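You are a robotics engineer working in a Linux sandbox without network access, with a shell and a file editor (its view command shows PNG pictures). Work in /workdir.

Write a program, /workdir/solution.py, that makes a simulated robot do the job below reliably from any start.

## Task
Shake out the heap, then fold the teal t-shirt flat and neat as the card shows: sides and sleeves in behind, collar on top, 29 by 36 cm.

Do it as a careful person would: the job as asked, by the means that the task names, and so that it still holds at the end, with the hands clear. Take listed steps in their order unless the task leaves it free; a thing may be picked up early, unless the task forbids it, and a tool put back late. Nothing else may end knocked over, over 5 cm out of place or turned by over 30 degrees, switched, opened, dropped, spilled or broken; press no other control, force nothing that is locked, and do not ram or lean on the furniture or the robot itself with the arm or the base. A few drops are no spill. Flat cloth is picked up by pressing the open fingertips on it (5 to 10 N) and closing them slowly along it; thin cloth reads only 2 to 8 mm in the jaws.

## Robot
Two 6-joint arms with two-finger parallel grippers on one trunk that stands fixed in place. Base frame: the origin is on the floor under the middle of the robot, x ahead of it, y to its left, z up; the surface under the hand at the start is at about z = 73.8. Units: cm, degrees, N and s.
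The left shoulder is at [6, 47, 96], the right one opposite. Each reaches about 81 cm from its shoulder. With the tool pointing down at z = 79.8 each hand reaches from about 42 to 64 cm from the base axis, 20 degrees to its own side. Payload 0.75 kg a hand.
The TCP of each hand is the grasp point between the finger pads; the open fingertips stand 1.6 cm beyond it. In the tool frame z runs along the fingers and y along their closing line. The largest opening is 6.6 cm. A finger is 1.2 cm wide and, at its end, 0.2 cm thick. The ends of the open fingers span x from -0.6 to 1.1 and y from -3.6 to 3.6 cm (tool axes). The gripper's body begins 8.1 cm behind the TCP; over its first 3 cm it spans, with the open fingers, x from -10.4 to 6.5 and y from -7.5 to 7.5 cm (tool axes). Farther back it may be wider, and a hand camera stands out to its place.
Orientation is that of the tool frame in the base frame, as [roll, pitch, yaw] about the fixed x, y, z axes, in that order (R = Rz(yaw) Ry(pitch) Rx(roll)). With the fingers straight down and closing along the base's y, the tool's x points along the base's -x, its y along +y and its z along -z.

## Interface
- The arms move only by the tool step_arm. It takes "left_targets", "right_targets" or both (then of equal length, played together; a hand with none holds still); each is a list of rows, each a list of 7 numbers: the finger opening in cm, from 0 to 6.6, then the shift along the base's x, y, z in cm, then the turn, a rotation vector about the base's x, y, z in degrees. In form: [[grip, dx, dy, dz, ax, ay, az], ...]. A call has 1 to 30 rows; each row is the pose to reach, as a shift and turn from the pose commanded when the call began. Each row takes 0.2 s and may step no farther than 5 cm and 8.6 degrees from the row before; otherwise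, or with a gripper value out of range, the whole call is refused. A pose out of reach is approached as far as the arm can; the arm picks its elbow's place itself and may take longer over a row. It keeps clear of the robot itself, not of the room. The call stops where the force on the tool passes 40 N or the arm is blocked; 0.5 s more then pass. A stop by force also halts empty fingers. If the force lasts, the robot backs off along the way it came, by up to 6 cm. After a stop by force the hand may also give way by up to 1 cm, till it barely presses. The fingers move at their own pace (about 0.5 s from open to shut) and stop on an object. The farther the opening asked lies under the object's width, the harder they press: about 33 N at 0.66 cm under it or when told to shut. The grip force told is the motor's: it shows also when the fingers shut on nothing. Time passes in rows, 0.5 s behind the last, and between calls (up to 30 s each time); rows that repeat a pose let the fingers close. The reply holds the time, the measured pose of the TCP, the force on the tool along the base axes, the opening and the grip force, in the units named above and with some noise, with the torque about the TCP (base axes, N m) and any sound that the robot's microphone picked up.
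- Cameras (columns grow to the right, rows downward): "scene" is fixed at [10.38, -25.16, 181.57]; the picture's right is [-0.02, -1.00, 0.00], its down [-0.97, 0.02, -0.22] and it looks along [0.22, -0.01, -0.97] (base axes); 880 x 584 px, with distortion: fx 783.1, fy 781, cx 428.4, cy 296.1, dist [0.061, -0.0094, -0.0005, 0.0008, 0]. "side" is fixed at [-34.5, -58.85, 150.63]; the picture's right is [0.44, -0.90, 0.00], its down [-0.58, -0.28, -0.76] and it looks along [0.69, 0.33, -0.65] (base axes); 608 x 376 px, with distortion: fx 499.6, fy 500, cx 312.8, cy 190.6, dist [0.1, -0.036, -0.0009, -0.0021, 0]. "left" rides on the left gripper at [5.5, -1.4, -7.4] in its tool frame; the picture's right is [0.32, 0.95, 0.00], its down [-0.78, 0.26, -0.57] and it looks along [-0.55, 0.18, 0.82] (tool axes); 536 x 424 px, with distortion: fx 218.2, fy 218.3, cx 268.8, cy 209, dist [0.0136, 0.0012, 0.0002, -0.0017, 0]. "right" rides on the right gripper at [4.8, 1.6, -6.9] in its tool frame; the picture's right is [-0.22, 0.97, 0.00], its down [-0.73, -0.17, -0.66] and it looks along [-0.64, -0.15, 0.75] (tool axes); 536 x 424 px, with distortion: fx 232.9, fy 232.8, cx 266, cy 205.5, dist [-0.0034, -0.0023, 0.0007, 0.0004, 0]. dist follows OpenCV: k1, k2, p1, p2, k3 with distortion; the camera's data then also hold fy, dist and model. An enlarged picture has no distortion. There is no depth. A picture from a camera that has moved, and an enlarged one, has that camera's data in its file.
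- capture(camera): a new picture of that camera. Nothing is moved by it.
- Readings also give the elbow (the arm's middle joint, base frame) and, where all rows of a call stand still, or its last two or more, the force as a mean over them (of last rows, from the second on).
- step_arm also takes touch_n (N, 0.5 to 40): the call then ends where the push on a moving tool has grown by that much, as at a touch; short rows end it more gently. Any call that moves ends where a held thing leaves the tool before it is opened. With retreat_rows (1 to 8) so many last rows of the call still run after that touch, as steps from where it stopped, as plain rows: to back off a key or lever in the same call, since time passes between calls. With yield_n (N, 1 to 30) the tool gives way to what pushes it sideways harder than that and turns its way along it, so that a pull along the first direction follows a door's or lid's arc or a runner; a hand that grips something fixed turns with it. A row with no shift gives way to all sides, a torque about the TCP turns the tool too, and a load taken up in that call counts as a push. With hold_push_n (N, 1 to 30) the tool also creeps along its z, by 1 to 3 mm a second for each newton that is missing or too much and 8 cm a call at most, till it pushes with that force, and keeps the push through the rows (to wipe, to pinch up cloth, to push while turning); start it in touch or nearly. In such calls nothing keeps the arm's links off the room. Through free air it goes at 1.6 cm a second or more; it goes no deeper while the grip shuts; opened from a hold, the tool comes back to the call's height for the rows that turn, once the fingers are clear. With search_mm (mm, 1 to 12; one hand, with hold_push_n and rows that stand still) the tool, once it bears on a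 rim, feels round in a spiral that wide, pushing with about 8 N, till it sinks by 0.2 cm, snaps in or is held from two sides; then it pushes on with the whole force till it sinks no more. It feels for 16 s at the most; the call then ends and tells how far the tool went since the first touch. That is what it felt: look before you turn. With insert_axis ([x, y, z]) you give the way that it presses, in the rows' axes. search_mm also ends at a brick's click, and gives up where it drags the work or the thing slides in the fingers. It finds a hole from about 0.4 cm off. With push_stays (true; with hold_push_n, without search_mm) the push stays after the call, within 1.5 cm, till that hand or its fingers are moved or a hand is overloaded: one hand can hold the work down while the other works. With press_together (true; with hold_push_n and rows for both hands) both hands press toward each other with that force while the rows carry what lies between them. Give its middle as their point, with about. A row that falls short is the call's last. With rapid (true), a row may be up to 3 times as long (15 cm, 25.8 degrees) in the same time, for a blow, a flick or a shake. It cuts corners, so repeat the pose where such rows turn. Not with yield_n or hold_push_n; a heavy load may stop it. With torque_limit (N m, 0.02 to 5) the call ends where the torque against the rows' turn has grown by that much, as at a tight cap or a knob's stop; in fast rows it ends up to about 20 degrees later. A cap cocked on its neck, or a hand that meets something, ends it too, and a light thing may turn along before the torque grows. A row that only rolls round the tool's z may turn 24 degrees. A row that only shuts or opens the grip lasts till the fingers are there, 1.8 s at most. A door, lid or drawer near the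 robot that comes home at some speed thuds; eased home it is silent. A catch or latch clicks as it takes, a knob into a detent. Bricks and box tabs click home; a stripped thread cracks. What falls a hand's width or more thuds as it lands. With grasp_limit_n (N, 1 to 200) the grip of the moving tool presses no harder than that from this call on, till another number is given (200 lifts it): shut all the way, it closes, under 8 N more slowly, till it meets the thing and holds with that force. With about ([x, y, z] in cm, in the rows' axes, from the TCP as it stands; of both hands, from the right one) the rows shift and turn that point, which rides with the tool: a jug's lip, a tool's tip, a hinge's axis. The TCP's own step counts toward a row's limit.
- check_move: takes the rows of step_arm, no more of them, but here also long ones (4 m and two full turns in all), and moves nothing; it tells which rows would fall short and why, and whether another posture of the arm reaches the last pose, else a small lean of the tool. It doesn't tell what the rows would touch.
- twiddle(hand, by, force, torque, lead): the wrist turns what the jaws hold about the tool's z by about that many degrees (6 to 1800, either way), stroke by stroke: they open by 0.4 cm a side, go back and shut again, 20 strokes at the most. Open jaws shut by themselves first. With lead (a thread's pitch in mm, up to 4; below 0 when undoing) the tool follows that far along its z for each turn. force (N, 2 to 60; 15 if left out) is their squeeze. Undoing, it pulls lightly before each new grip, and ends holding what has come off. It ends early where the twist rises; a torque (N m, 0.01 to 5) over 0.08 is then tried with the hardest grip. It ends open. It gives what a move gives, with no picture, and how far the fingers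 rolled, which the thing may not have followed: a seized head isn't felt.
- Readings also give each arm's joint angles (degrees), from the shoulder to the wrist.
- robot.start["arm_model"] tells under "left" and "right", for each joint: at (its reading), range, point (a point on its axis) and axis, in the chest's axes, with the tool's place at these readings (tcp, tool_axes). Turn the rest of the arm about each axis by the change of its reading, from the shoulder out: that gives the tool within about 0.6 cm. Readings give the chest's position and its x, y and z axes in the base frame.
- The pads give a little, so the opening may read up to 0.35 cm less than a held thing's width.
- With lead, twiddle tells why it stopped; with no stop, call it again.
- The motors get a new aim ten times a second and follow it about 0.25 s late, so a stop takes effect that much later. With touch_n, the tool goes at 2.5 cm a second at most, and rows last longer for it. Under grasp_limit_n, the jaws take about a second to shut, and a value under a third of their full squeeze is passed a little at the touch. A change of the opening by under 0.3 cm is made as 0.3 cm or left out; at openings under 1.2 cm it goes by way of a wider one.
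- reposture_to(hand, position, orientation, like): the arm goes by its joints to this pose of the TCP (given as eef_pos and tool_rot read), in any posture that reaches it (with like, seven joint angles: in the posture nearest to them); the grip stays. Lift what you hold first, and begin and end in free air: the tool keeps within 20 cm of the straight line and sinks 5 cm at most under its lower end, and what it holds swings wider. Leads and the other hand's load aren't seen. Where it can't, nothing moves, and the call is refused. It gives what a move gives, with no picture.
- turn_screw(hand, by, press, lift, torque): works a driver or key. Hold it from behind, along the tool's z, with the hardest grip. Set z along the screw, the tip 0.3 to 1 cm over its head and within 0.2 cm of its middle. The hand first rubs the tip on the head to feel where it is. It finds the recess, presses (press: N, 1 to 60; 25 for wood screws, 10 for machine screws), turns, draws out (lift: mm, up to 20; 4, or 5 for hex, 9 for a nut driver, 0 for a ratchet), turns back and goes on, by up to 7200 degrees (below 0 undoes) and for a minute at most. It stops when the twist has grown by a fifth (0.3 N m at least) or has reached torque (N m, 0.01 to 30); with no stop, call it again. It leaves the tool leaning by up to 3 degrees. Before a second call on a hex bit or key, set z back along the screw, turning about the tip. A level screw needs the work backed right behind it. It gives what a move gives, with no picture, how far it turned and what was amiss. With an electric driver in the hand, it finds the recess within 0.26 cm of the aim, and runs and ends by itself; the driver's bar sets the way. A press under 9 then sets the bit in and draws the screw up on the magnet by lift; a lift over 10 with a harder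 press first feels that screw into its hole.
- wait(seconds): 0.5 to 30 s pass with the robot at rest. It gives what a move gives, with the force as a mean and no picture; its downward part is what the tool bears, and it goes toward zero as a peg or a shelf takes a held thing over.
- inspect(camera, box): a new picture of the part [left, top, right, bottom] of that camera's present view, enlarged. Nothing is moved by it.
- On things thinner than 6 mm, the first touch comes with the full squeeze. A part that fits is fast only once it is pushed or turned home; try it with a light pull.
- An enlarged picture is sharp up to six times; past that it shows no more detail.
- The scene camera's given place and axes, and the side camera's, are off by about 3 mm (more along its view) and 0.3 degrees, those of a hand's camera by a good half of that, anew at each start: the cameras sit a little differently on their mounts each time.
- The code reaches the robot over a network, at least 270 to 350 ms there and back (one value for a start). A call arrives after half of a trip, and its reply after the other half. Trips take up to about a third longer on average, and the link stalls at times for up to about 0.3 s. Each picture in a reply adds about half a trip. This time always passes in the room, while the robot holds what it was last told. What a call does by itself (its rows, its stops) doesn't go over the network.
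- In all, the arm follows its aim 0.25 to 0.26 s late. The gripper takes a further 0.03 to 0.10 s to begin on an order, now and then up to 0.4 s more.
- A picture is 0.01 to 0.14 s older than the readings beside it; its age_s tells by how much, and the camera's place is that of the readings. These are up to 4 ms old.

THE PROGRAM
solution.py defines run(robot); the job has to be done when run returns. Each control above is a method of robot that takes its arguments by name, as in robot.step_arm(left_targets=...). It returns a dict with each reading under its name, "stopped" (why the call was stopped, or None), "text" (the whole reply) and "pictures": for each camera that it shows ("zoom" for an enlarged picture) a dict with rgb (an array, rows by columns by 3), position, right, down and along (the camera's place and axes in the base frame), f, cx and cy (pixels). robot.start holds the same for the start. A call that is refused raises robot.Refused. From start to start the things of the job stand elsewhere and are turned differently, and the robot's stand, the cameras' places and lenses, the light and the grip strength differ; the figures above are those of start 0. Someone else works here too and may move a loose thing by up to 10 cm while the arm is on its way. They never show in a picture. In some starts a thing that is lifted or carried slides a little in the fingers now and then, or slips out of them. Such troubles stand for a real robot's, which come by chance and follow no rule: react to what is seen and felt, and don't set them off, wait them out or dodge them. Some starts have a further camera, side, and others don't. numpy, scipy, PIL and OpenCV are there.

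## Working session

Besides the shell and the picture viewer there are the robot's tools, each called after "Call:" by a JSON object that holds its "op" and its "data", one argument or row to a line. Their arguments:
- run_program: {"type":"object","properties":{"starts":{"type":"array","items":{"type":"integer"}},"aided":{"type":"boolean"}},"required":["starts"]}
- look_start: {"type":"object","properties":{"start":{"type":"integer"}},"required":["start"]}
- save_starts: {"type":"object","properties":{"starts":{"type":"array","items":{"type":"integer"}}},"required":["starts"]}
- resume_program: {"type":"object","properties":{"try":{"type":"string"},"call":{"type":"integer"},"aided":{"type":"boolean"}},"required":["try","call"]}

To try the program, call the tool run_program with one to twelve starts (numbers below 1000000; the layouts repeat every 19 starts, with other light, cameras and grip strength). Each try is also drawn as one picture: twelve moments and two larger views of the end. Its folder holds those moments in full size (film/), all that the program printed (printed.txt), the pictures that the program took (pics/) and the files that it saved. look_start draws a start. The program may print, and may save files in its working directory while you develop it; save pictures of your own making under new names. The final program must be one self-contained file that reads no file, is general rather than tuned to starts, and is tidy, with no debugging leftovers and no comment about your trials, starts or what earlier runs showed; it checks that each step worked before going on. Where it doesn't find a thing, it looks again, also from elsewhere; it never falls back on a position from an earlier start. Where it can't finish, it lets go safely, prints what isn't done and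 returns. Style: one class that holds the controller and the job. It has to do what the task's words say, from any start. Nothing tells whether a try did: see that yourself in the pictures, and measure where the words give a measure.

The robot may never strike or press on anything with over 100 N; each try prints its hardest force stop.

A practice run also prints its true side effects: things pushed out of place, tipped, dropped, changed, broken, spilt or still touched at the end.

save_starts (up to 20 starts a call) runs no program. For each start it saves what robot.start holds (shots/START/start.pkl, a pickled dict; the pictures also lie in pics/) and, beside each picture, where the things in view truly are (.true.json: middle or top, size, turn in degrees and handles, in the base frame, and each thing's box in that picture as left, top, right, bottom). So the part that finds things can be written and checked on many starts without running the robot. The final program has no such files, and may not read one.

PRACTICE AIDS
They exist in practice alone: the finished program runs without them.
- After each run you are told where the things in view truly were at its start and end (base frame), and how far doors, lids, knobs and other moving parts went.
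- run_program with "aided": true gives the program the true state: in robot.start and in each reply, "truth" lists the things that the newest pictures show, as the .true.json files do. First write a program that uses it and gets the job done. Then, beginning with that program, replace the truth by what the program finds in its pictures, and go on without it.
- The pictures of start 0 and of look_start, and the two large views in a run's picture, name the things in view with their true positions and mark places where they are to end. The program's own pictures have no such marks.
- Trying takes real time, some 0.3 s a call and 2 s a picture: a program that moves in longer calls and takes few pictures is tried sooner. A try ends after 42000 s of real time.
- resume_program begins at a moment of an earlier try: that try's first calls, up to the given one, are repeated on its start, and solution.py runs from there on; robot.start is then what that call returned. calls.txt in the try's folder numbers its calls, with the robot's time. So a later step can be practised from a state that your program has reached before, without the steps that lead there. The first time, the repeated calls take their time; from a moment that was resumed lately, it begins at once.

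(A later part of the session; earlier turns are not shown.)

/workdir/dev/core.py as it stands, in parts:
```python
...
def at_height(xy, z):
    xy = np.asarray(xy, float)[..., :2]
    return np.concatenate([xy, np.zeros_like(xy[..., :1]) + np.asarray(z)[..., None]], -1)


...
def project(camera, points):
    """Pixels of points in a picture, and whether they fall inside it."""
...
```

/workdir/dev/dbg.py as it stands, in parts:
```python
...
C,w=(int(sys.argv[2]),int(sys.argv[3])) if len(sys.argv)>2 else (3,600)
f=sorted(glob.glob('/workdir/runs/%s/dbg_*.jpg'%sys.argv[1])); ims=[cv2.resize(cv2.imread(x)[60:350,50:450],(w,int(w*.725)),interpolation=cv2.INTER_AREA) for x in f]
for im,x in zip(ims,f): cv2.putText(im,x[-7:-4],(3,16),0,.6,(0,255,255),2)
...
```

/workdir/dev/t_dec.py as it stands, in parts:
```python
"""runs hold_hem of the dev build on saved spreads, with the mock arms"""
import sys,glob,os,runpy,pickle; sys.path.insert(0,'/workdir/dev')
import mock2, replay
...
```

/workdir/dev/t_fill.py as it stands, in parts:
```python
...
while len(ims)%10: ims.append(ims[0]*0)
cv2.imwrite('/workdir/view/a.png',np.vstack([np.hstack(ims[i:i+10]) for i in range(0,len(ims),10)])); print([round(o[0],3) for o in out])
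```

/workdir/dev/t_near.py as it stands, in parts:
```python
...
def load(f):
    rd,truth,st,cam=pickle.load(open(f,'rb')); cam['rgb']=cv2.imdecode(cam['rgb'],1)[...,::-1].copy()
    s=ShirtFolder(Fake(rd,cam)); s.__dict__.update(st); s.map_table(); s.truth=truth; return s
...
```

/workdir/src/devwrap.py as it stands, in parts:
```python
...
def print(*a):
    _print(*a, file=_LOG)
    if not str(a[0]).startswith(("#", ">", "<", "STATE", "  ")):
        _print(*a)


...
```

View /workdir/runs/069_start101/film.png

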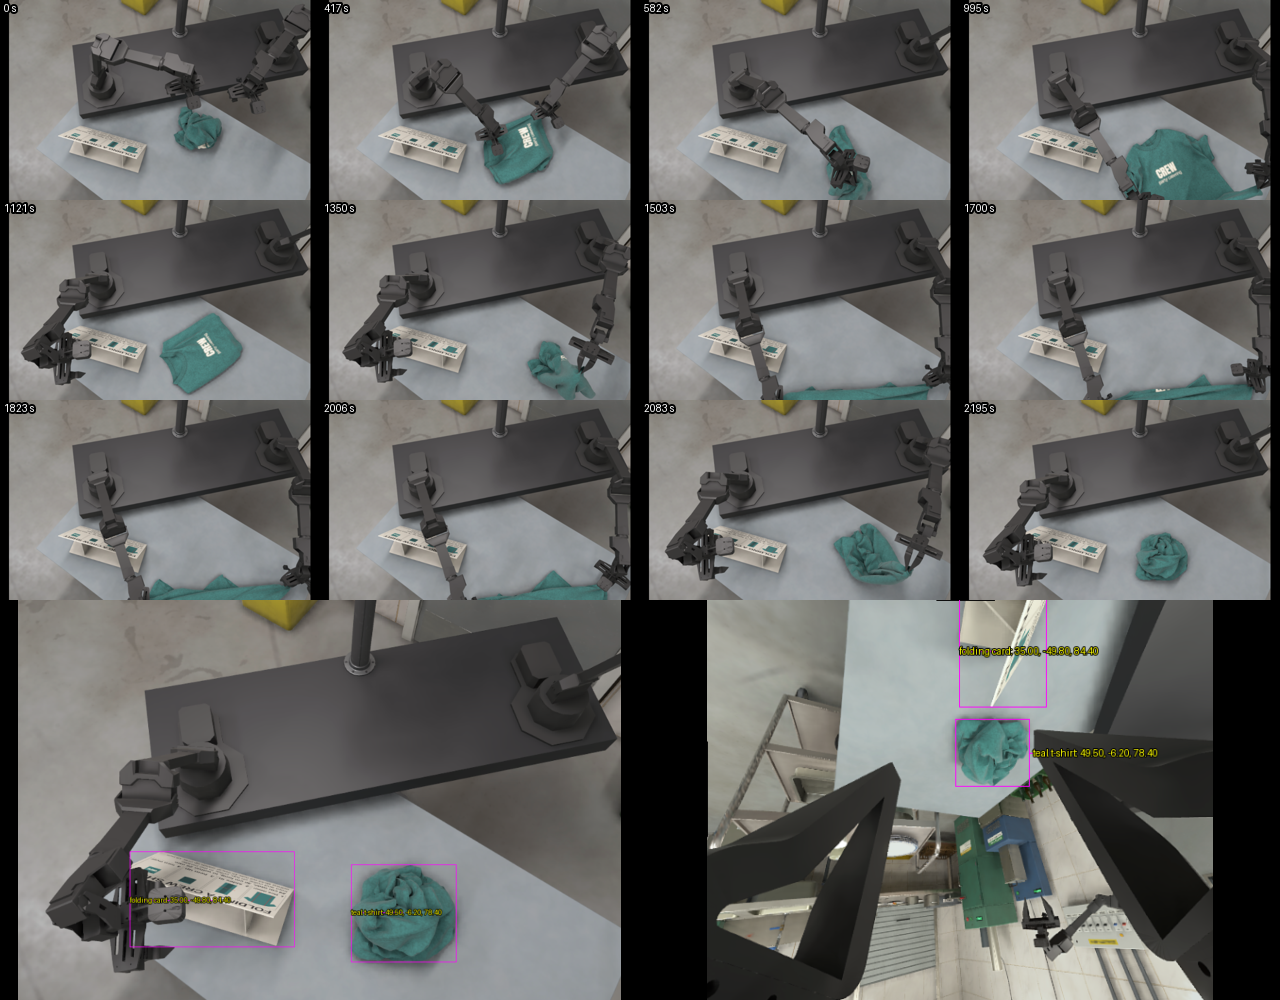

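```bash
cd /workdir; cat > dev/seq.py <<'EOF'
"""seq.py RUN FIRST LAST [cols scale]: the scene pictures of a final run, seen from above"""
import sys,glob,json; sys.path.insert(0,'/workdir/dev')
from core import *
P='/workdir/runs/%s/'%sys.argv[1]; T={int(l.split()[0]):l.split() for l in open(P+'calls.txt')}; C=int(sys.argv[4]); k=1/float(sys.argv[5]); ims=[]
for f in sorted(glob.glob(P+'pics/*_scene.png'),key=lambda f:int(f.split('/')[-1].split('_')[0])):
    n=int(f.split('/')[-1].split('_')[0])
    if not int(sys.argv[2])<=n<=int(sys.argv[3]): continue
    cam={a:np.array(v) if isinstance(v,list) else v for a,v in json.load(open(f[:-3]+'json')).items()}; cam['rgb']=cv2.imread(f)
    g=np.moveaxis(np.mgrid[90:20:-k,45:-50:-k],0,-1); v=cv2.remap(cam['rgb'],project(cam,at_height(g,75))[0].astype(np.float32),None,cv2.INTER_LINEAR)
    for c,t in(((0,0,0),3),((0,255,255),1)): cv2.putText(v,'%d %ss'%(n,T[n][1][:-2]),(3,v.shape[0]-5),0,.5,c,t)
    ims.append(v)
while len(ims)%C: ims.append(ims[0]*0)
cv2.imwrite('/workdir/view/a.png',np.vstack([np.hstack(ims[i:i+C]) for i in range(0,len(ims),C)])); print(len(ims))
EOF
python3 dev/seq.py 069_start101 6 520 8 2.6
```

```text
48
```

View /workdir/view/a.png

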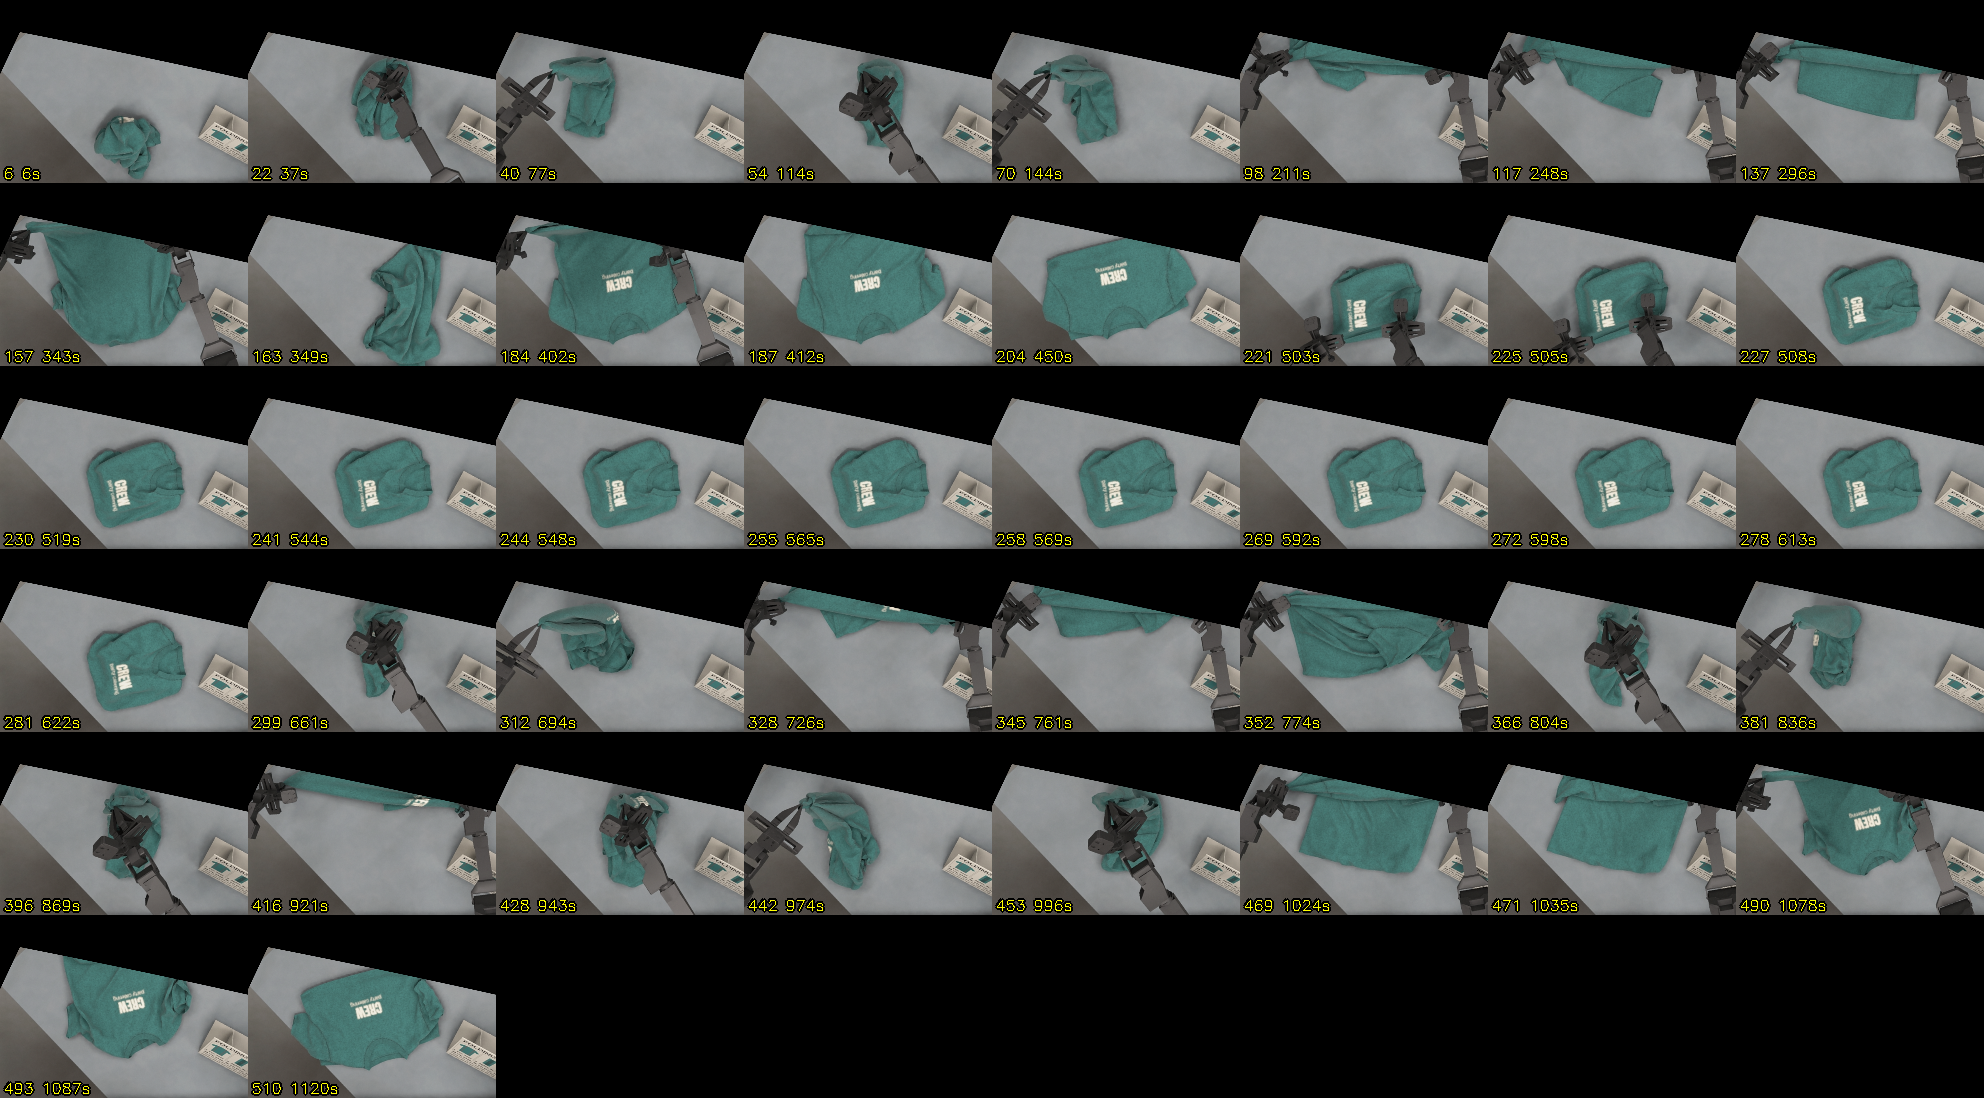

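```bash
cd /workdir; ls; md5sum solution.py; wc -l src/*.py; ls runs 2>/dev/null | tail
```

```text
build.py
dev
geo.py
lg.sh
mont.py
pics
runs
sheet.py
shots
show.sh
solution.py
src
src_028
src_033
src_038
src_044
src_056
src_057
src_061
src_064
src_065
src_068
st.sh
start0
topv.py
view
080e2e1e5eb810df39a9cc5df0d8ab4d  solution.py
  197 src/a_head.py
  297 src/b_motion.py
  285 src/c_vision.py
  226 src/d_unfold.py
  148 src/devwrap.py
  175 src/e_fold.py
   26 src/z_tail.py
 1354 total
068_start95
068_start96
068_start97
068_start98
068_start99
069_start100
069_start101
069_start102
069_start103
069_start104
```

```bash
cd /workdir; cat src/a_head.py src/b_motion.py src/z_tail.py
```

```text
"""Shakes out a heaped t-shirt and folds it to 29 by 36 cm, front and collar on top.

Lengths are in cm, angles in degrees, places in the robot's base frame.
"""
import contextlib
import itertools
import re

import cv2
import numpy as np
from scipy import ndimage, optimize
from scipy.spatial.transform import Rotation

# The robot and its stand.
HANDS = ("left", "right")
OTHER = {"left": "right", "right": "left"}
SIDE = {"left": 1, "right": -1}
UP = np.array([0.0, 0.0, 1.0])
FINGERS_DOWN = Rotation.from_euler("xyz", [180, 0, 180], degrees=True)
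OPEN, FINGERTIP, UPPER_ARM, HAND_LENGTH = 6.6, 1.6, 30.3, 20.0
TABLE_REACH = 71.0                 # how far from its shoulder a hand can pinch on the table
PLATE_FRONT, NEAREST = 18.0, 26.0  # x of the trunk's front, and the least x for a hand beside it
MIDDLE = np.array([45.0, -7.0])    # a place that both hands reach well

# The things of the job.
TABLE_WIDTH = 70.0
CARD_WIDTH, CARD_DEPTH, CARD_HEIGHT = 36.0, 10.5, 19.6
HEM_WIDTH, SHIRT_LENGTH, SLEEVE_SPAN, SLEEVES_TO_HEM, COLLAR_HANG = 47.5, 68.5, 69.0, 55.0, 39.0
COLLAR_DEPTH, COLLAR_TIPS, PRINT_TO_SHOULDER, PRINT_TO_HEM = 9.0, 0.8, 17.6, 47.1

# What the card asks for.
WIDTH, LENGTH, TOLERANCE, STICKS_OUT, STANDS_UP = 29.0, 36.0, 2.5, 1.5, 1.9

# How the shirt is folded.
PRINT_TO_CREASE = 16.8             # where it is held for the fold across, below the print's top edge
HELD_LINE = 11.3                   # where it is held for the side folds, left of its middle
HALF_WIDTH = 14.0                  # where the side folds are laid, before they settle
FRONTS = np.array([28.8, 24.6])    # cloth between each hand and the far side's fold
BALANCE = 1.25                     # how much more of the lower half than of the upper one is taken at the crease
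LEAD = 9.5                         # how far the hands run ahead of cloth that they trail down
FLARE = 24                         # how far the left hand turns the crease outward
LAST_START = 1300.0                # s after which the job is not begun anew

# The table is mapped from above: rows run toward the robot, columns to its right.
MAP_CORNER, MAP_SCALE, MAP_SHAPE = np.array([105.0, 60.0]), 4, (400, 520)
GRID = MAP_CORNER - np.moveaxis(np.indices(MAP_SHAPE), 0, -1) / MAP_SCALE


class Setback(Exception):
    """A step did not work; the job has to go back to an earlier one."""


def norm(v):
    return np.linalg.norm(v, axis=-1)


def unit(v):
    return np.asarray(v, float) / max(norm(v), 1e-9)


def heading(v):
    return float(np.degrees(np.arctan2(v[1], v[0])))


def along(angle):
    return np.stack([np.cos(np.radians(angle)), np.sin(np.radians(angle))], -1)


def frame(angle):
    """The rows are the directions ahead and to the left."""
    return along(np.array([angle, angle + 90.0]))


def wrap(angle, period=360.0):
    return (angle + period / 2) % period - period / 2


def at_height(xy, z):
    xy = np.asarray(xy, float)[..., :2]
    return np.concatenate([xy, np.zeros_like(xy[..., :1]) + np.asarray(z)[..., None]], -1)


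def attitude(azimuth, tilt=0.0, spin=0.0):
    """Fingers leaning by tilt toward azimuth, and spun about their own axis."""
    return Rotation.from_euler("ZYZ", [azimuth, -tilt, spin], degrees=True) * FINGERS_DOWN


def disc(radius):
    size = 2 * round(radius * MAP_SCALE) + 1
    return cv2.getStructuringElement(cv2.MORPH_ELLIPSE, (size, size))


def largest(mask):
    count, labels, stats, _ = cv2.connectedComponentsWithStats(mask.astype(np.uint8))
    return labels == 1 + np.argmax(stats[1:, 4]) if count > 1 else np.zeros(mask.shape, bool)


def sample(image, pixels):
    """An image's values at (column, row) places."""
    pixels = np.asarray(pixels, float)
    values = ndimage.map_coordinates(image, pixels.reshape(-1, 2).T[::-1], np.float32, order=1, mode="nearest")
    return values.reshape(pixels.shape[:-1]).astype(float)


def lookup(table_map, xy):
    return sample(table_map, ((MAP_CORNER - xy) * MAP_SCALE)[..., ::-1])


def project(camera, points):
    """Pixels of points in a picture, and whether they fall inside it."""
    offset = points - camera["position"]
    depth = offset @ camera["along"]
    x, y = (np.clip(offset @ camera[axis] / np.maximum(depth, 1e-3), -1.7, 1.7) for axis in ("right", "down"))
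    r2 = x * x + y * y
    k1, k2, p1, p2, k3 = np.zeros(5) if camera.get("dist") is None else camera["dist"]
    radial = 1 + r2 * (k1 + r2 * (k2 + r2 * k3))
    column = camera["cx"] + camera["f"] * (x * radial + 2 * p1 * x * y + p2 * (r2 + 2 * x * x))
    row = camera["cy"] + (camera.get("fy") or camera["f"]) * (y * radial + p1 * (r2 + 2 * y * y) + 2 * p2 * x * y)
    rows, columns = camera["rgb"].shape[:2]
    inside = (depth > 1) & (1 + 3 * k1 * r2 + 5 * k2 * r2 ** 2 > 0.2)
    inside &= (column > 1) & (column < columns - 2) & (row > 1) & (row < rows - 2)
    return np.stack([column, row], -1), inside


def tints(rgb):
    """How red and how blue each pixel is against its green."""
    logs = np.log(cv2.GaussianBlur(rgb.astype(np.float32), (0, 0), 0.8) + 4)
    return logs[..., 0] - logs[..., 1], logs[..., 2] - logs[..., 1]


def weave(camera, points):
    """The fine grain of the cloth that a picture shows on a millimetre grid of points."""
    pixels = project(camera, points)[0].astype(np.float32)
    light = np.log(cv2.remap(camera["rgb"][..., 1], pixels, None, cv2.INTER_CUBIC) + np.float32(4))
    grain = cv2.GaussianBlur(light, (0, 0), 1) - cv2.GaussianBlur(light, (0, 0), 3.5)
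    grain *= cv2.erode(cv2.remap(camera["cloth"], pixels, None, cv2.INTER_NEAREST), np.ones((11, 11)))
    return grain / np.sqrt(cv2.GaussianBlur(grain * grain, (0, 0), 5) + 1e-6)


def turned_to_match(camera, fixed, points, cloth):
    """The camera, turned so that it agrees with a fixed one about the cloth that lies near a grid of points."""
    patches, searched = np.pad(weave(fixed, points), 15), np.pad(weave(camera, points), 85)
    matches = []
    for row, column in 15 * np.argwhere(cloth[::15, ::15]):
        _, likeness, _, best = cv2.minMaxLoc(cv2.matchTemplate(
            searched[row:row + 171, column:column + 171], patches[row:row + 31, column:column + 31], cv2.TM_CCORR_NORMED))
        if likeness > 0.5:
            matches.append((points[row, column], points[row, column] + at_height(best[::-1], 70) / 10 - 7))
    if len(matches) < 10:
        return camera
    places, found = np.swapaxes(matches, 0, 1)
    first, second = places - fixed["position"], found - camera["position"]

    def misfit(change):
        rays, eye = Rotation.from_rotvec(change[:3]).apply(second), camera["position"] + change[3] * second.mean(0)
        miss = (eye + rays * (places - eye)[:, 2:] / rays[:, 2:] - places) @ [1, 1j, 0]
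        heights = miss / ((first / first[:, 2:] - rays / rays[:, 2:]) @ [1, 1j, 0])
        return np.append(heights.imag, 0.1 * heights.real)

    change = np.zeros(4)
    for scale in (1.2, 0.4, 0.1):
        change = optimize.least_squares(misfit, change, loss="cauchy", f_scale=scale, x_scale=0.02).x
    axes = {axis: Rotation.from_rotvec(change[:3]).apply(camera[axis]) for axis in ("right", "down", "along")}
    return camera | axes | {"position": camera["position"] + change[3] * second.mean(0)}


def card_likeness(camera):
    """Positive where a picture shows lettered cream paper, negative elsewhere."""
    warm = cv2.GaussianBlur(camera["red"] / 2 - camera["blue"], (0, 0), 1.5)
    light = np.log(camera["rgb"][..., 0] + np.float32(4))
    light -= np.median(light[(abs(warm) < 0.03) & (light > np.percentile(light, 35))])
    paper = cv2.morphologyEx(light, cv2.MORPH_CLOSE, np.ones((5, 5)))
    cream = (warm > 0.05) & (paper > -0.1)
    cream &= cv2.blur((cream & (paper - light > 0.15)).astype(np.float32), (31, 31)) > 0.04
    return cream - np.float32(0.35)


def shortfall(margin, wanted, weight=1.0):
    return weight * np.maximum(wanted - margin, 0) ** 2


class ShirtFolder:
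    def __init__(self, robot):
        self.robot = robot
        self.reading = robot.start
        self.shoulder = {hand: np.array([6.0, 47.0 * SIDE[hand], 96.0]) for hand in HANDS}
        self.aim, self.turn, self.grip = {}, {}, {hand: OPEN for hand in HANDS}
        self.adopt_pose(HANDS)
        self.twist = dict.fromkeys(HANDS, 0.0)
        self.table, self.touches, self.offsets = 73.8, [], []
        self.grey = {}
        self.camera_skew = {hand: np.zeros(3) for hand in HANDS}
        self.viewpoints = itertools.cycle((0, 8, -8))
        self.edges = self.card = None
        self.on_table = self.off_card = self.in_view = self.access = None
        self.shirt = self.known = self.lettering = None

    # ---------------------------------------------------------------- moving the arms

    def call(self, control, **arguments):
        reply = getattr(self.robot, control)(**arguments)
        if "left_eef_pos" in reply:
            self.reading = reply
        return reply

    def measured_pose(self, hand):
        return (np.array(self.reading[hand + "_eef_pos"], float),
                Rotation.from_euler("xyz", self.reading[hand + "_tool_rot"], degrees=True))

    def adopt_pose(self, hands):
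        for hand in hands:
            self.aim[hand], self.turn[hand] = self.measured_pose(hand)

    def azimuth(self, hand, place):
        return heading(np.asarray(place)[:2] - self.shoulder[hand][:2])

    def facing(self, hand, place, turn):
        """The way that a hand would face if its fingers were brought upright."""
        azimuth = self.azimuth(hand, place)
        fingers = turn.apply(UP)
        tilt = np.degrees(np.arctan2(fingers[:2] @ along(azimuth), -fingers[2]))
        closing = (attitude(azimuth, tilt).inv() * turn).apply([0, 1.0, 0])
        return azimuth + np.degrees(np.arctan2(closing[0], closing[1]))

    def posture(self, hand, place, fingers):
        """The angles at shoulder, elbow and wrist that put the TCP at a place, for each direction of the fingers."""
        wrist = place - HAND_LENGTH * fingers - self.shoulder[hand]
        out = np.maximum(norm(wrist[..., :2]), 1e-6)
        bend = np.arccos(np.minimum(norm(wrist) / (2 * UPPER_ARM), 1))
        slope = np.arctan2(out, wrist[..., 2])
        forearm, under = (at_height(wrist[..., :2] * (np.sin(angle) / out)[..., None], np.cos(angle))
                          for angle in (slope + bend, slope + bend + np.pi / 2))
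        wrist_bend = np.arccos(np.clip((forearm * fingers).sum(-1), -1, 1)) * np.sign((under * fingers).sum(-1))
        return np.degrees([slope - bend, 2 * bend, wrist_bend])

    def reaches(self, hand, place, fingers):
        shoulder, elbow, wrist = self.posture(hand, place, fingers)
        return (shoulder < 79) & (elbow > 26) & (wrist > 17) & (wrist < 120)

    def rows_needed(self, hand, start, end, rapid):
        """How many rows a step between two poses takes. An outstretched arm is slow to lift."""
        longest, widest = (14, 20) if rapid else (4.5, 8)
        shift, out = end[0] - start[0], norm((end[0] - self.shoulder[hand])[:2])
        before, after = (self.posture(hand, pose[0], pose[1].apply(UP))[0] for pose in (start, end))
        return 1 + int(max(norm(shift) / longest, np.degrees((end[1] * start[1].inv()).magnitude()) / widest,
                           abs(shift[2]) / np.interp(out, [50, 60], [14, 5]),
                           (before - after) / np.interp(out, [54, 60, 68], [30, 10, 5])))

    def tilts(self, hand, place, toward=None):
        """The tilts of the fingers with which a place is reached."""
        tilts = np.arange(0, np.clip(43 + 4 * (place[2] - self.table - 3), 43, 134))
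        way = along(self.azimuth(hand, place) if toward is None else toward)
        fingers = at_height(np.sin(np.radians(tilts))[:, None] * way, -np.cos(np.radians(tilts)))
        tilts = tilts[self.reaches(hand, place, fingers)]
        return tilts[tilts - np.arange(len(tilts)) == tilts[0]] if len(tilts) else tilts

    def track(self, hand, legs, counts):
        """One hand's rows along the legs. Where a leg names no rotation, the fingers hang as upright as they can."""
        places, facings = [self.aim[hand]], [self.facing(hand, self.aim[hand], self.turn[hand])]
        grips, fixed = [self.grip[hand]], {0: self.turn[hand]}
        for leg, count in zip(legs, counts):
            place, turn, grip = (*leg.get(hand, (places[-1], fixed.get(len(places) - 1))), None, None)[:3]
            if isinstance(turn, Rotation):
                fixed[len(places) - 1 + count], turn = turn, self.facing(hand, place, turn)
            places += list(np.linspace(places[-1], place, count + 1)[1:])
            facings += list(np.linspace(facings[-1], facings[-1] if turn is None else turn, count + 1)[1:])
            grip = grips[-1] if grip is None else grip
            grips += list(np.linspace(grips[-1] if min(grip, grips[-1]) > 0 else grip, grip, count + 1)[1:])
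        spans = []
        for row in range(len(places)):
            place = places[row]
            for _ in range(60):
                tilts = self.tilts(hand, place)
                if len(tilts):
                    break
                place = place + 0.5 * unit((self.shoulder[hand] - place) * [1, 1, place[2] > self.shoulder[hand][2]])
            spans.append(tilts[[0, -1]] if len(tilts) else (0, 0))
            if row not in fixed:
                places[row] = place
        least, most = np.transpose(spans)
        rows = np.arange(len(places))
        tilts = np.minimum((least - 6.0 * abs(rows[:, None] - rows)).max(1), most)
        azimuths = [self.azimuth(hand, place) for place in places]
        turns = [attitude(azimuth, tilt, facing - azimuth) for azimuth, tilt, facing in zip(azimuths, tilts, facings)]
        track, first = [], 0
        for count in counts:
            last = first + count
            start, end = (fixed.get(row, turns[row]) for row in (first, last))
            direct = first in fixed and last in fixed and (end * start.inv()).magnitude() < 0.5
            extra = [(start * turns[first].inv()).as_rotvec(), (end * turns[last].inv()).as_rotvec()]
            for row in range(first + 1, last + 1):
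                share = (row - first) / count
                if direct:
                    turn = Rotation.from_rotvec(share * (end * start.inv()).as_rotvec()) * start
                else:
                    turn = Rotation.from_rotvec(extra[0] + share * (extra[1] - extra[0])) * turns[row]
                track.append((places[row], turn, grips[row]))
            first = last
        return track

    def move(self, *legs, **options):
        """Moves through legs. A leg gives hands their (place, facing or rotation, grip), and may set
        the length of a row ("step") or the least number of rows ("rows")."""
        hands = [hand for hand in HANDS if any(hand in leg for leg in legs)]
        now = {hand: (self.aim[hand], self.facing(hand, self.aim[hand], self.turn[hand])) for hand in hands}
        counts = []
        for leg in legs:
            count = leg.get("rows", 1)
            for hand in set(hands) & set(leg):
                place, turn = (*leg[hand], None)[:2]
                facing = self.facing(hand, place, turn) if isinstance(turn, Rotation) else turn
                facing = now[hand][1] if facing is None else facing
                count = max(count, norm(place - now[hand][0]) / leg.get("step", 8), abs(facing - now[hand][1]) / 14)
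                now[hand] = place, facing
            counts.append(int(np.ceil(count)))
        tracks = {hand: self.track(hand, legs, counts) for hand in hands}
        options.setdefault("rapid", "hold_push_n" not in options)
        options.setdefault("grasp_limit_n", 200)
        rows, before = [], {hand: (self.aim[hand], self.turn[hand]) for hand in hands}
        for row in range(sum(counts)):
            after = {hand: tracks[hand][row] for hand in hands}
            shift = {hand: after[hand][0] - before[hand][0] for hand in hands}
            swing = {hand: (after[hand][1] * before[hand][1].inv()).as_rotvec() for hand in hands}
            parts = max(self.rows_needed(hand, before[hand], after[hand], options["rapid"]) for hand in hands)
            for share in np.arange(1, parts + 1) / parts:
                rows.append({hand: (before[hand][0] + share * shift[hand],
                                    Rotation.from_rotvec(share * swing[hand]) * before[hand][1],
                                    after[hand][2]) for hand in hands})
            before = after
        self.play(rows, options)

    def play(self, rows, options):
        """Sends rows to the robot, and goes on behind any row that falls short."""
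        while rows:
            part = rows[:30]
            targets = {hand + "_targets": [[float(np.clip(grip, 0, OPEN)), *map(float, place - self.aim[hand]),
                                            *map(float, (turn * self.turn[hand].inv()).as_rotvec(degrees=True))]
                                           for place, turn, grip in (row[hand] for row in part)] for hand in part[0]}
            reply = self.call("step_arm", **targets, **options)
            short = dict(re.findall(r"(left|right) hand out of reach, approached as far as the arm can: rows? (\d+)",
                                    reply["text"]))
            ended = re.findall(r"row (\d+)", reply["stopped"] or "") or list(short.values()) or [len(part)]
            done = int(np.clip(max(map(int, ended)), 1, len(part)))
            for hand, pose in part[done - 1].items():
                self.aim[hand], self.turn[hand], self.grip[hand] = pose
            astray = part[0] if reply["stopped"] else short
            self.adopt_pose(astray)
            if reply["stopped"] and "left the tool" not in reply["stopped"]:
                raise Setback(reply["stopped"])
            rows = rows[done:]
            if astray and rows:
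                return self.move(*({**row, "step": 14} for row in rows[min(2, len(rows) - 1):]), **options)

    def above(self, xy, height):
        return at_height(xy, self.table + height)

    def raised(self, hand, height):
        return at_height(self.aim[hand], max(self.aim[hand][2], self.table + height))

    def lookout(self, hand):
        """Where a hand is out of the way and its camera sees the table."""
        return self.above([48, 48 * SIDE[hand] - 4], 44), attitude(-80 * SIDE[hand], 22), OPEN

    def withdraw(self, hands=HANDS):
        inward = {hand: self.aim[hand] + 0.05 * (self.shoulder[hand] - self.aim[hand]) for hand in hands}
        return ({hand: (at_height(inward[hand], max(self.aim[hand][2], self.table + 28)),) for hand in hands},
                {**{hand: self.lookout(hand) for hand in hands}, "step": 10})

    def pair(self, centre, way, span, height, flare=0, **leg):
        """A leg with the hands span apart across the direction way, turned to that line as they took the cloth.
        With flare, the left hand turns the cloth's edge ahead of it outward."""
        for hand in HANDS:
            place = self.above(centre + SIDE[hand] * span / 2 * along(way + 90), height)
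            azimuth = self.azimuth(hand, place)
            facing = way - 90 * SIDE[hand] + self.twist[hand] + flare * (hand == "left")
            leg[hand] = place, np.clip(facing, azimuth - 125, azimuth + 125)
        return leg

    def sweep(self, origin, way, *stations, flare=0):
        """Legs for both hands through (ahead of origin, height, span, step) stations."""
        return [self.pair(origin + ahead * along(way), way, span, height, flare, step=step)
                for ahead, height, span, step in stations]

    def drape(self, start, way, span, length, height):
        """Legs that trail a hanging length of cloth onto the table from start on, till the hands are down at height.
        They run ahead of it, so that it is dragged a little and drawn out flat."""
        drops = np.linspace(0, length - height, 2 + int((length - height) / 6.2))
        stations = [(drop + LEAD * (1 - np.exp(-drop / 6)), length - drop, span, 4.5) for drop in drops]
        return [self.pair(start, way, span, length + 6, step=7), {"rows": 3}, *self.sweep(start, way, *stations)]

    # ---------------------------------------------------------------- holding cloth

    def fingertips_at(self, hand, xy, facing):
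        """The pose with both fingertips on the table at xy, facing as nearly that way as reach allows."""
        azimuth = self.azimuth(hand, xy)
        for toward in np.linspace(facing, azimuth, 11):
            tilts = self.tilts(hand, self.above(xy + along(azimuth), 0.3), toward)
            if len(tilts) > 8:
                break
        turn = attitude(toward, min(tilts[0] + min(tilts[0], 3), tilts[-1]) if len(tilts) else 42)
        return self.above(xy, 0) - FINGERTIP * turn.apply(UP), turn

    def seat(self, poses, openings, stop=1.2):
        """Sets open fingers down on the table, pressing lightly. On the way each hand's camera corrects its aim."""
        def hover(height, **leg):
            return {hand: (place + height * UP, turn, openings[hand]) for hand, (place, turn) in poses.items()} | leg

        far = max(norm((self.aim[hand] - poses[hand][0])[:2]) for hand in poses) > 8
        approach = [{hand: (place + 24 * UP, self.facing(hand, place, turn), openings[hand])
                     for hand, (place, turn) in poses.items()} | {"step": 10}, hover(stop + 7, step=6)] if far else []
        self.move(*approach, hover(stop + 3, step=3))
        poses = {hand: (place + at_height(self.offset_seen(hand, place[:2]), 0), turn) for hand, (place, turn) in poses.items()}
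        self.move(hover(stop + 2), hover(stop, step=1))
        for _ in range(6):
            self.adopt_pose(poses)
            before = dict(self.aim)
            self.move({hand: (at_height(place, self.aim[hand][2]), turn) for hand, (place, turn) in poses.items()},
                      {"rows": 7}, hold_push_n=5)
            self.adopt_pose(poses)
            if all(before[hand][2] - self.aim[hand][2] < (2.0 if self.reading[hand + "_force"][2] > 3.2 else 0.3)
                   for hand in poses):
                break

    def pinch(self, spots, opening=4.0):
        """Pinches up flat cloth near its outline with one hand or both; spots gives each its (xy, facing)."""
        for attempt in range(3):
            self.seat({hand: self.fingertips_at(hand, *spot) for hand, spot in spots.items()},
                      dict.fromkeys(spots, opening + 0.7 * attempt), 1.2 if self.touches else 2.0)
            self.touches += [(self.aim[hand] + FINGERTIP * self.turn[hand].apply(UP))[2] - 0.15 for hand in spots]
            self.table = float(np.percentile(self.touches, 25))
            self.shut({hand: -0.3 * UP for hand in spots}, 6)
            empty = [hand for hand in spots if not self.holds(hand)]
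            if len(empty) != 1 or attempt == 2:
                break
            xy, facing = spots[empty[0]]
            self.look_closely(empty[0], xy)
            spots = {empty[0]: (self.rim_spot(empty[0], xy), facing)}
        self.check_hold(spots)

    def take(self, spots):
        """Pinches the shirt at a spot for each hand that is named, facing away from the shoulder."""
        arms = [np.linspace(self.shoulder[hand][:2], spots.get(hand, self.aim[hand][:2]), 30) for hand in HANDS]
        if norm(arms[0][:, None] - arms[1]).min() < 14 or any(lookup(self.access[hand], spots[hand]) < -2 for hand in spots):
            raise Setback("the shirt's corners lie out of reach")
        self.pinch({hand: (xy, self.azimuth(hand, xy)) for hand, xy in spots.items()})

    def shut(self, shifts, rows, **options):
        """Closes seated fingers slowly, while each hand goes on by its shift, and lifts them a little."""
        goals = {hand: self.aim[hand] + shift for hand, shift in shifts.items()}
        self.move({hand: (goals[hand], self.turn[hand], 1.5) for hand in goals} | {"rows": rows},
                  {hand: (goals[hand] - 0.1 * UP, self.turn[hand], 0) for hand in goals},
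                  {hand: (goals[hand] + 0.3 * UP, self.turn[hand]) for hand in goals} | {"rows": 4}, rapid=False, **options)
        self.adopt_pose(goals)
        self.move({hand: (self.aim[hand] + 5 * UP, self.turn[hand]) for hand in goals} | {"step": 1.7})
        for gentle in (12, 17, 7):
            slack = [hand for hand in goals if self.holds(hand) and self.reading[hand + "_grip_force"] < 18]
            for limit in (gentle, 200) if slack else ():
                self.move({hand: (self.aim[hand], self.turn[hand]) for hand in slack}, grasp_limit_n=limit)

    def holds(self, hand):
        return self.grip[hand] == 0 and self.reading[hand + "_gripper_width"] > 0.06

    def check_hold(self, hands=HANDS):
        for hand in hands:
            if not self.holds(hand):
                raise Setback(f"the {hand} hand has no cloth in it")

    def note_hold(self):
        """Notes how the hands are turned to the line between them, and tells its centre, way and span."""
        line = (self.aim["left"] - self.aim["right"])[:2]
        way = wrap(heading(line) - 90)
        for hand in HANDS:
            self.twist[hand] = self.facing(hand, self.aim[hand], self.turn[hand]) - way + 90 * SIDE[hand]
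        return self.aim["right"][:2] + line / 2, way, norm(line)

    def tension(self):
        line = unit(self.aim["left"] - self.aim["right"])
        return (np.array(self.reading["right_force"]) - self.reading["left_force"]) @ line / 2

    def let_go(self, out=2.0, hands=HANDS, rise=3.0):
        """Opens the hands, slips them off the cloth outward and takes them to their lookouts."""
        line = unit((self.aim["left"] - self.aim["right"]) * [1, 1, 0])
        self.move({hand: (self.aim[hand] + 0.3 * SIDE[hand] * line, self.turn[hand], 3.5) for hand in hands} | {"rows": 3},
                  {hand: (self.aim[hand] + out * SIDE[hand] * line + rise * UP,) for hand in hands} | {"step": 2},
                  *self.withdraw(hands))

    def put_down(self):
        """Brings whatever is held back to the middle of the table, and the hands to their lookouts."""
        for hand in sorted(HANDS, key=self.holds):
            if self.holds(hand) and not self.holds(OTHER[hand]):
                self.move({hand: (self.raised(hand, 50),)}, {hand: (self.above(MIDDLE, 70), self.azimuth(hand, MIDDLE))},
                          {hand: (self.above(MIDDLE, 9),), "step": 6})
            if self.grip[hand] < OPEN or norm(self.aim[hand] - self.lookout(hand)[0]) > 3:
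                self.let_go(0, [hand])
    def work(self):
        """Shakes out and folds the shirt, and begins anew as long as a step fails or the result misses the card's measures."""
        while True:
            try:
                if self.access is None:
                    self.find_room()
                self.hold_hem(self.hold_far_ends(self.take_heap()))
                self.scoop(self.fold_across(self.lay_open()))
                faults = self.faults(self.fold_sides(), self.flatten())
                if not faults:
                    print("The shirt is folded as the card shows.")
                    return
                trouble = "the shirt is folded, but " + " and ".join(faults)
            except (Setback, self.robot.Refused) as setback:
                trouble = f"the shirt is not folded: {setback}"
            if self.reading["clock"] > LAST_START:
                break
            print(f"Beginning anew, as {trouble}.")
        for _ in range(3):
            with contextlib.suppress(Setback, self.robot.Refused):
                self.put_down()
        print(f"Not done: {trouble}.")


def run(robot):
    ShirtFolder(robot).work()
```

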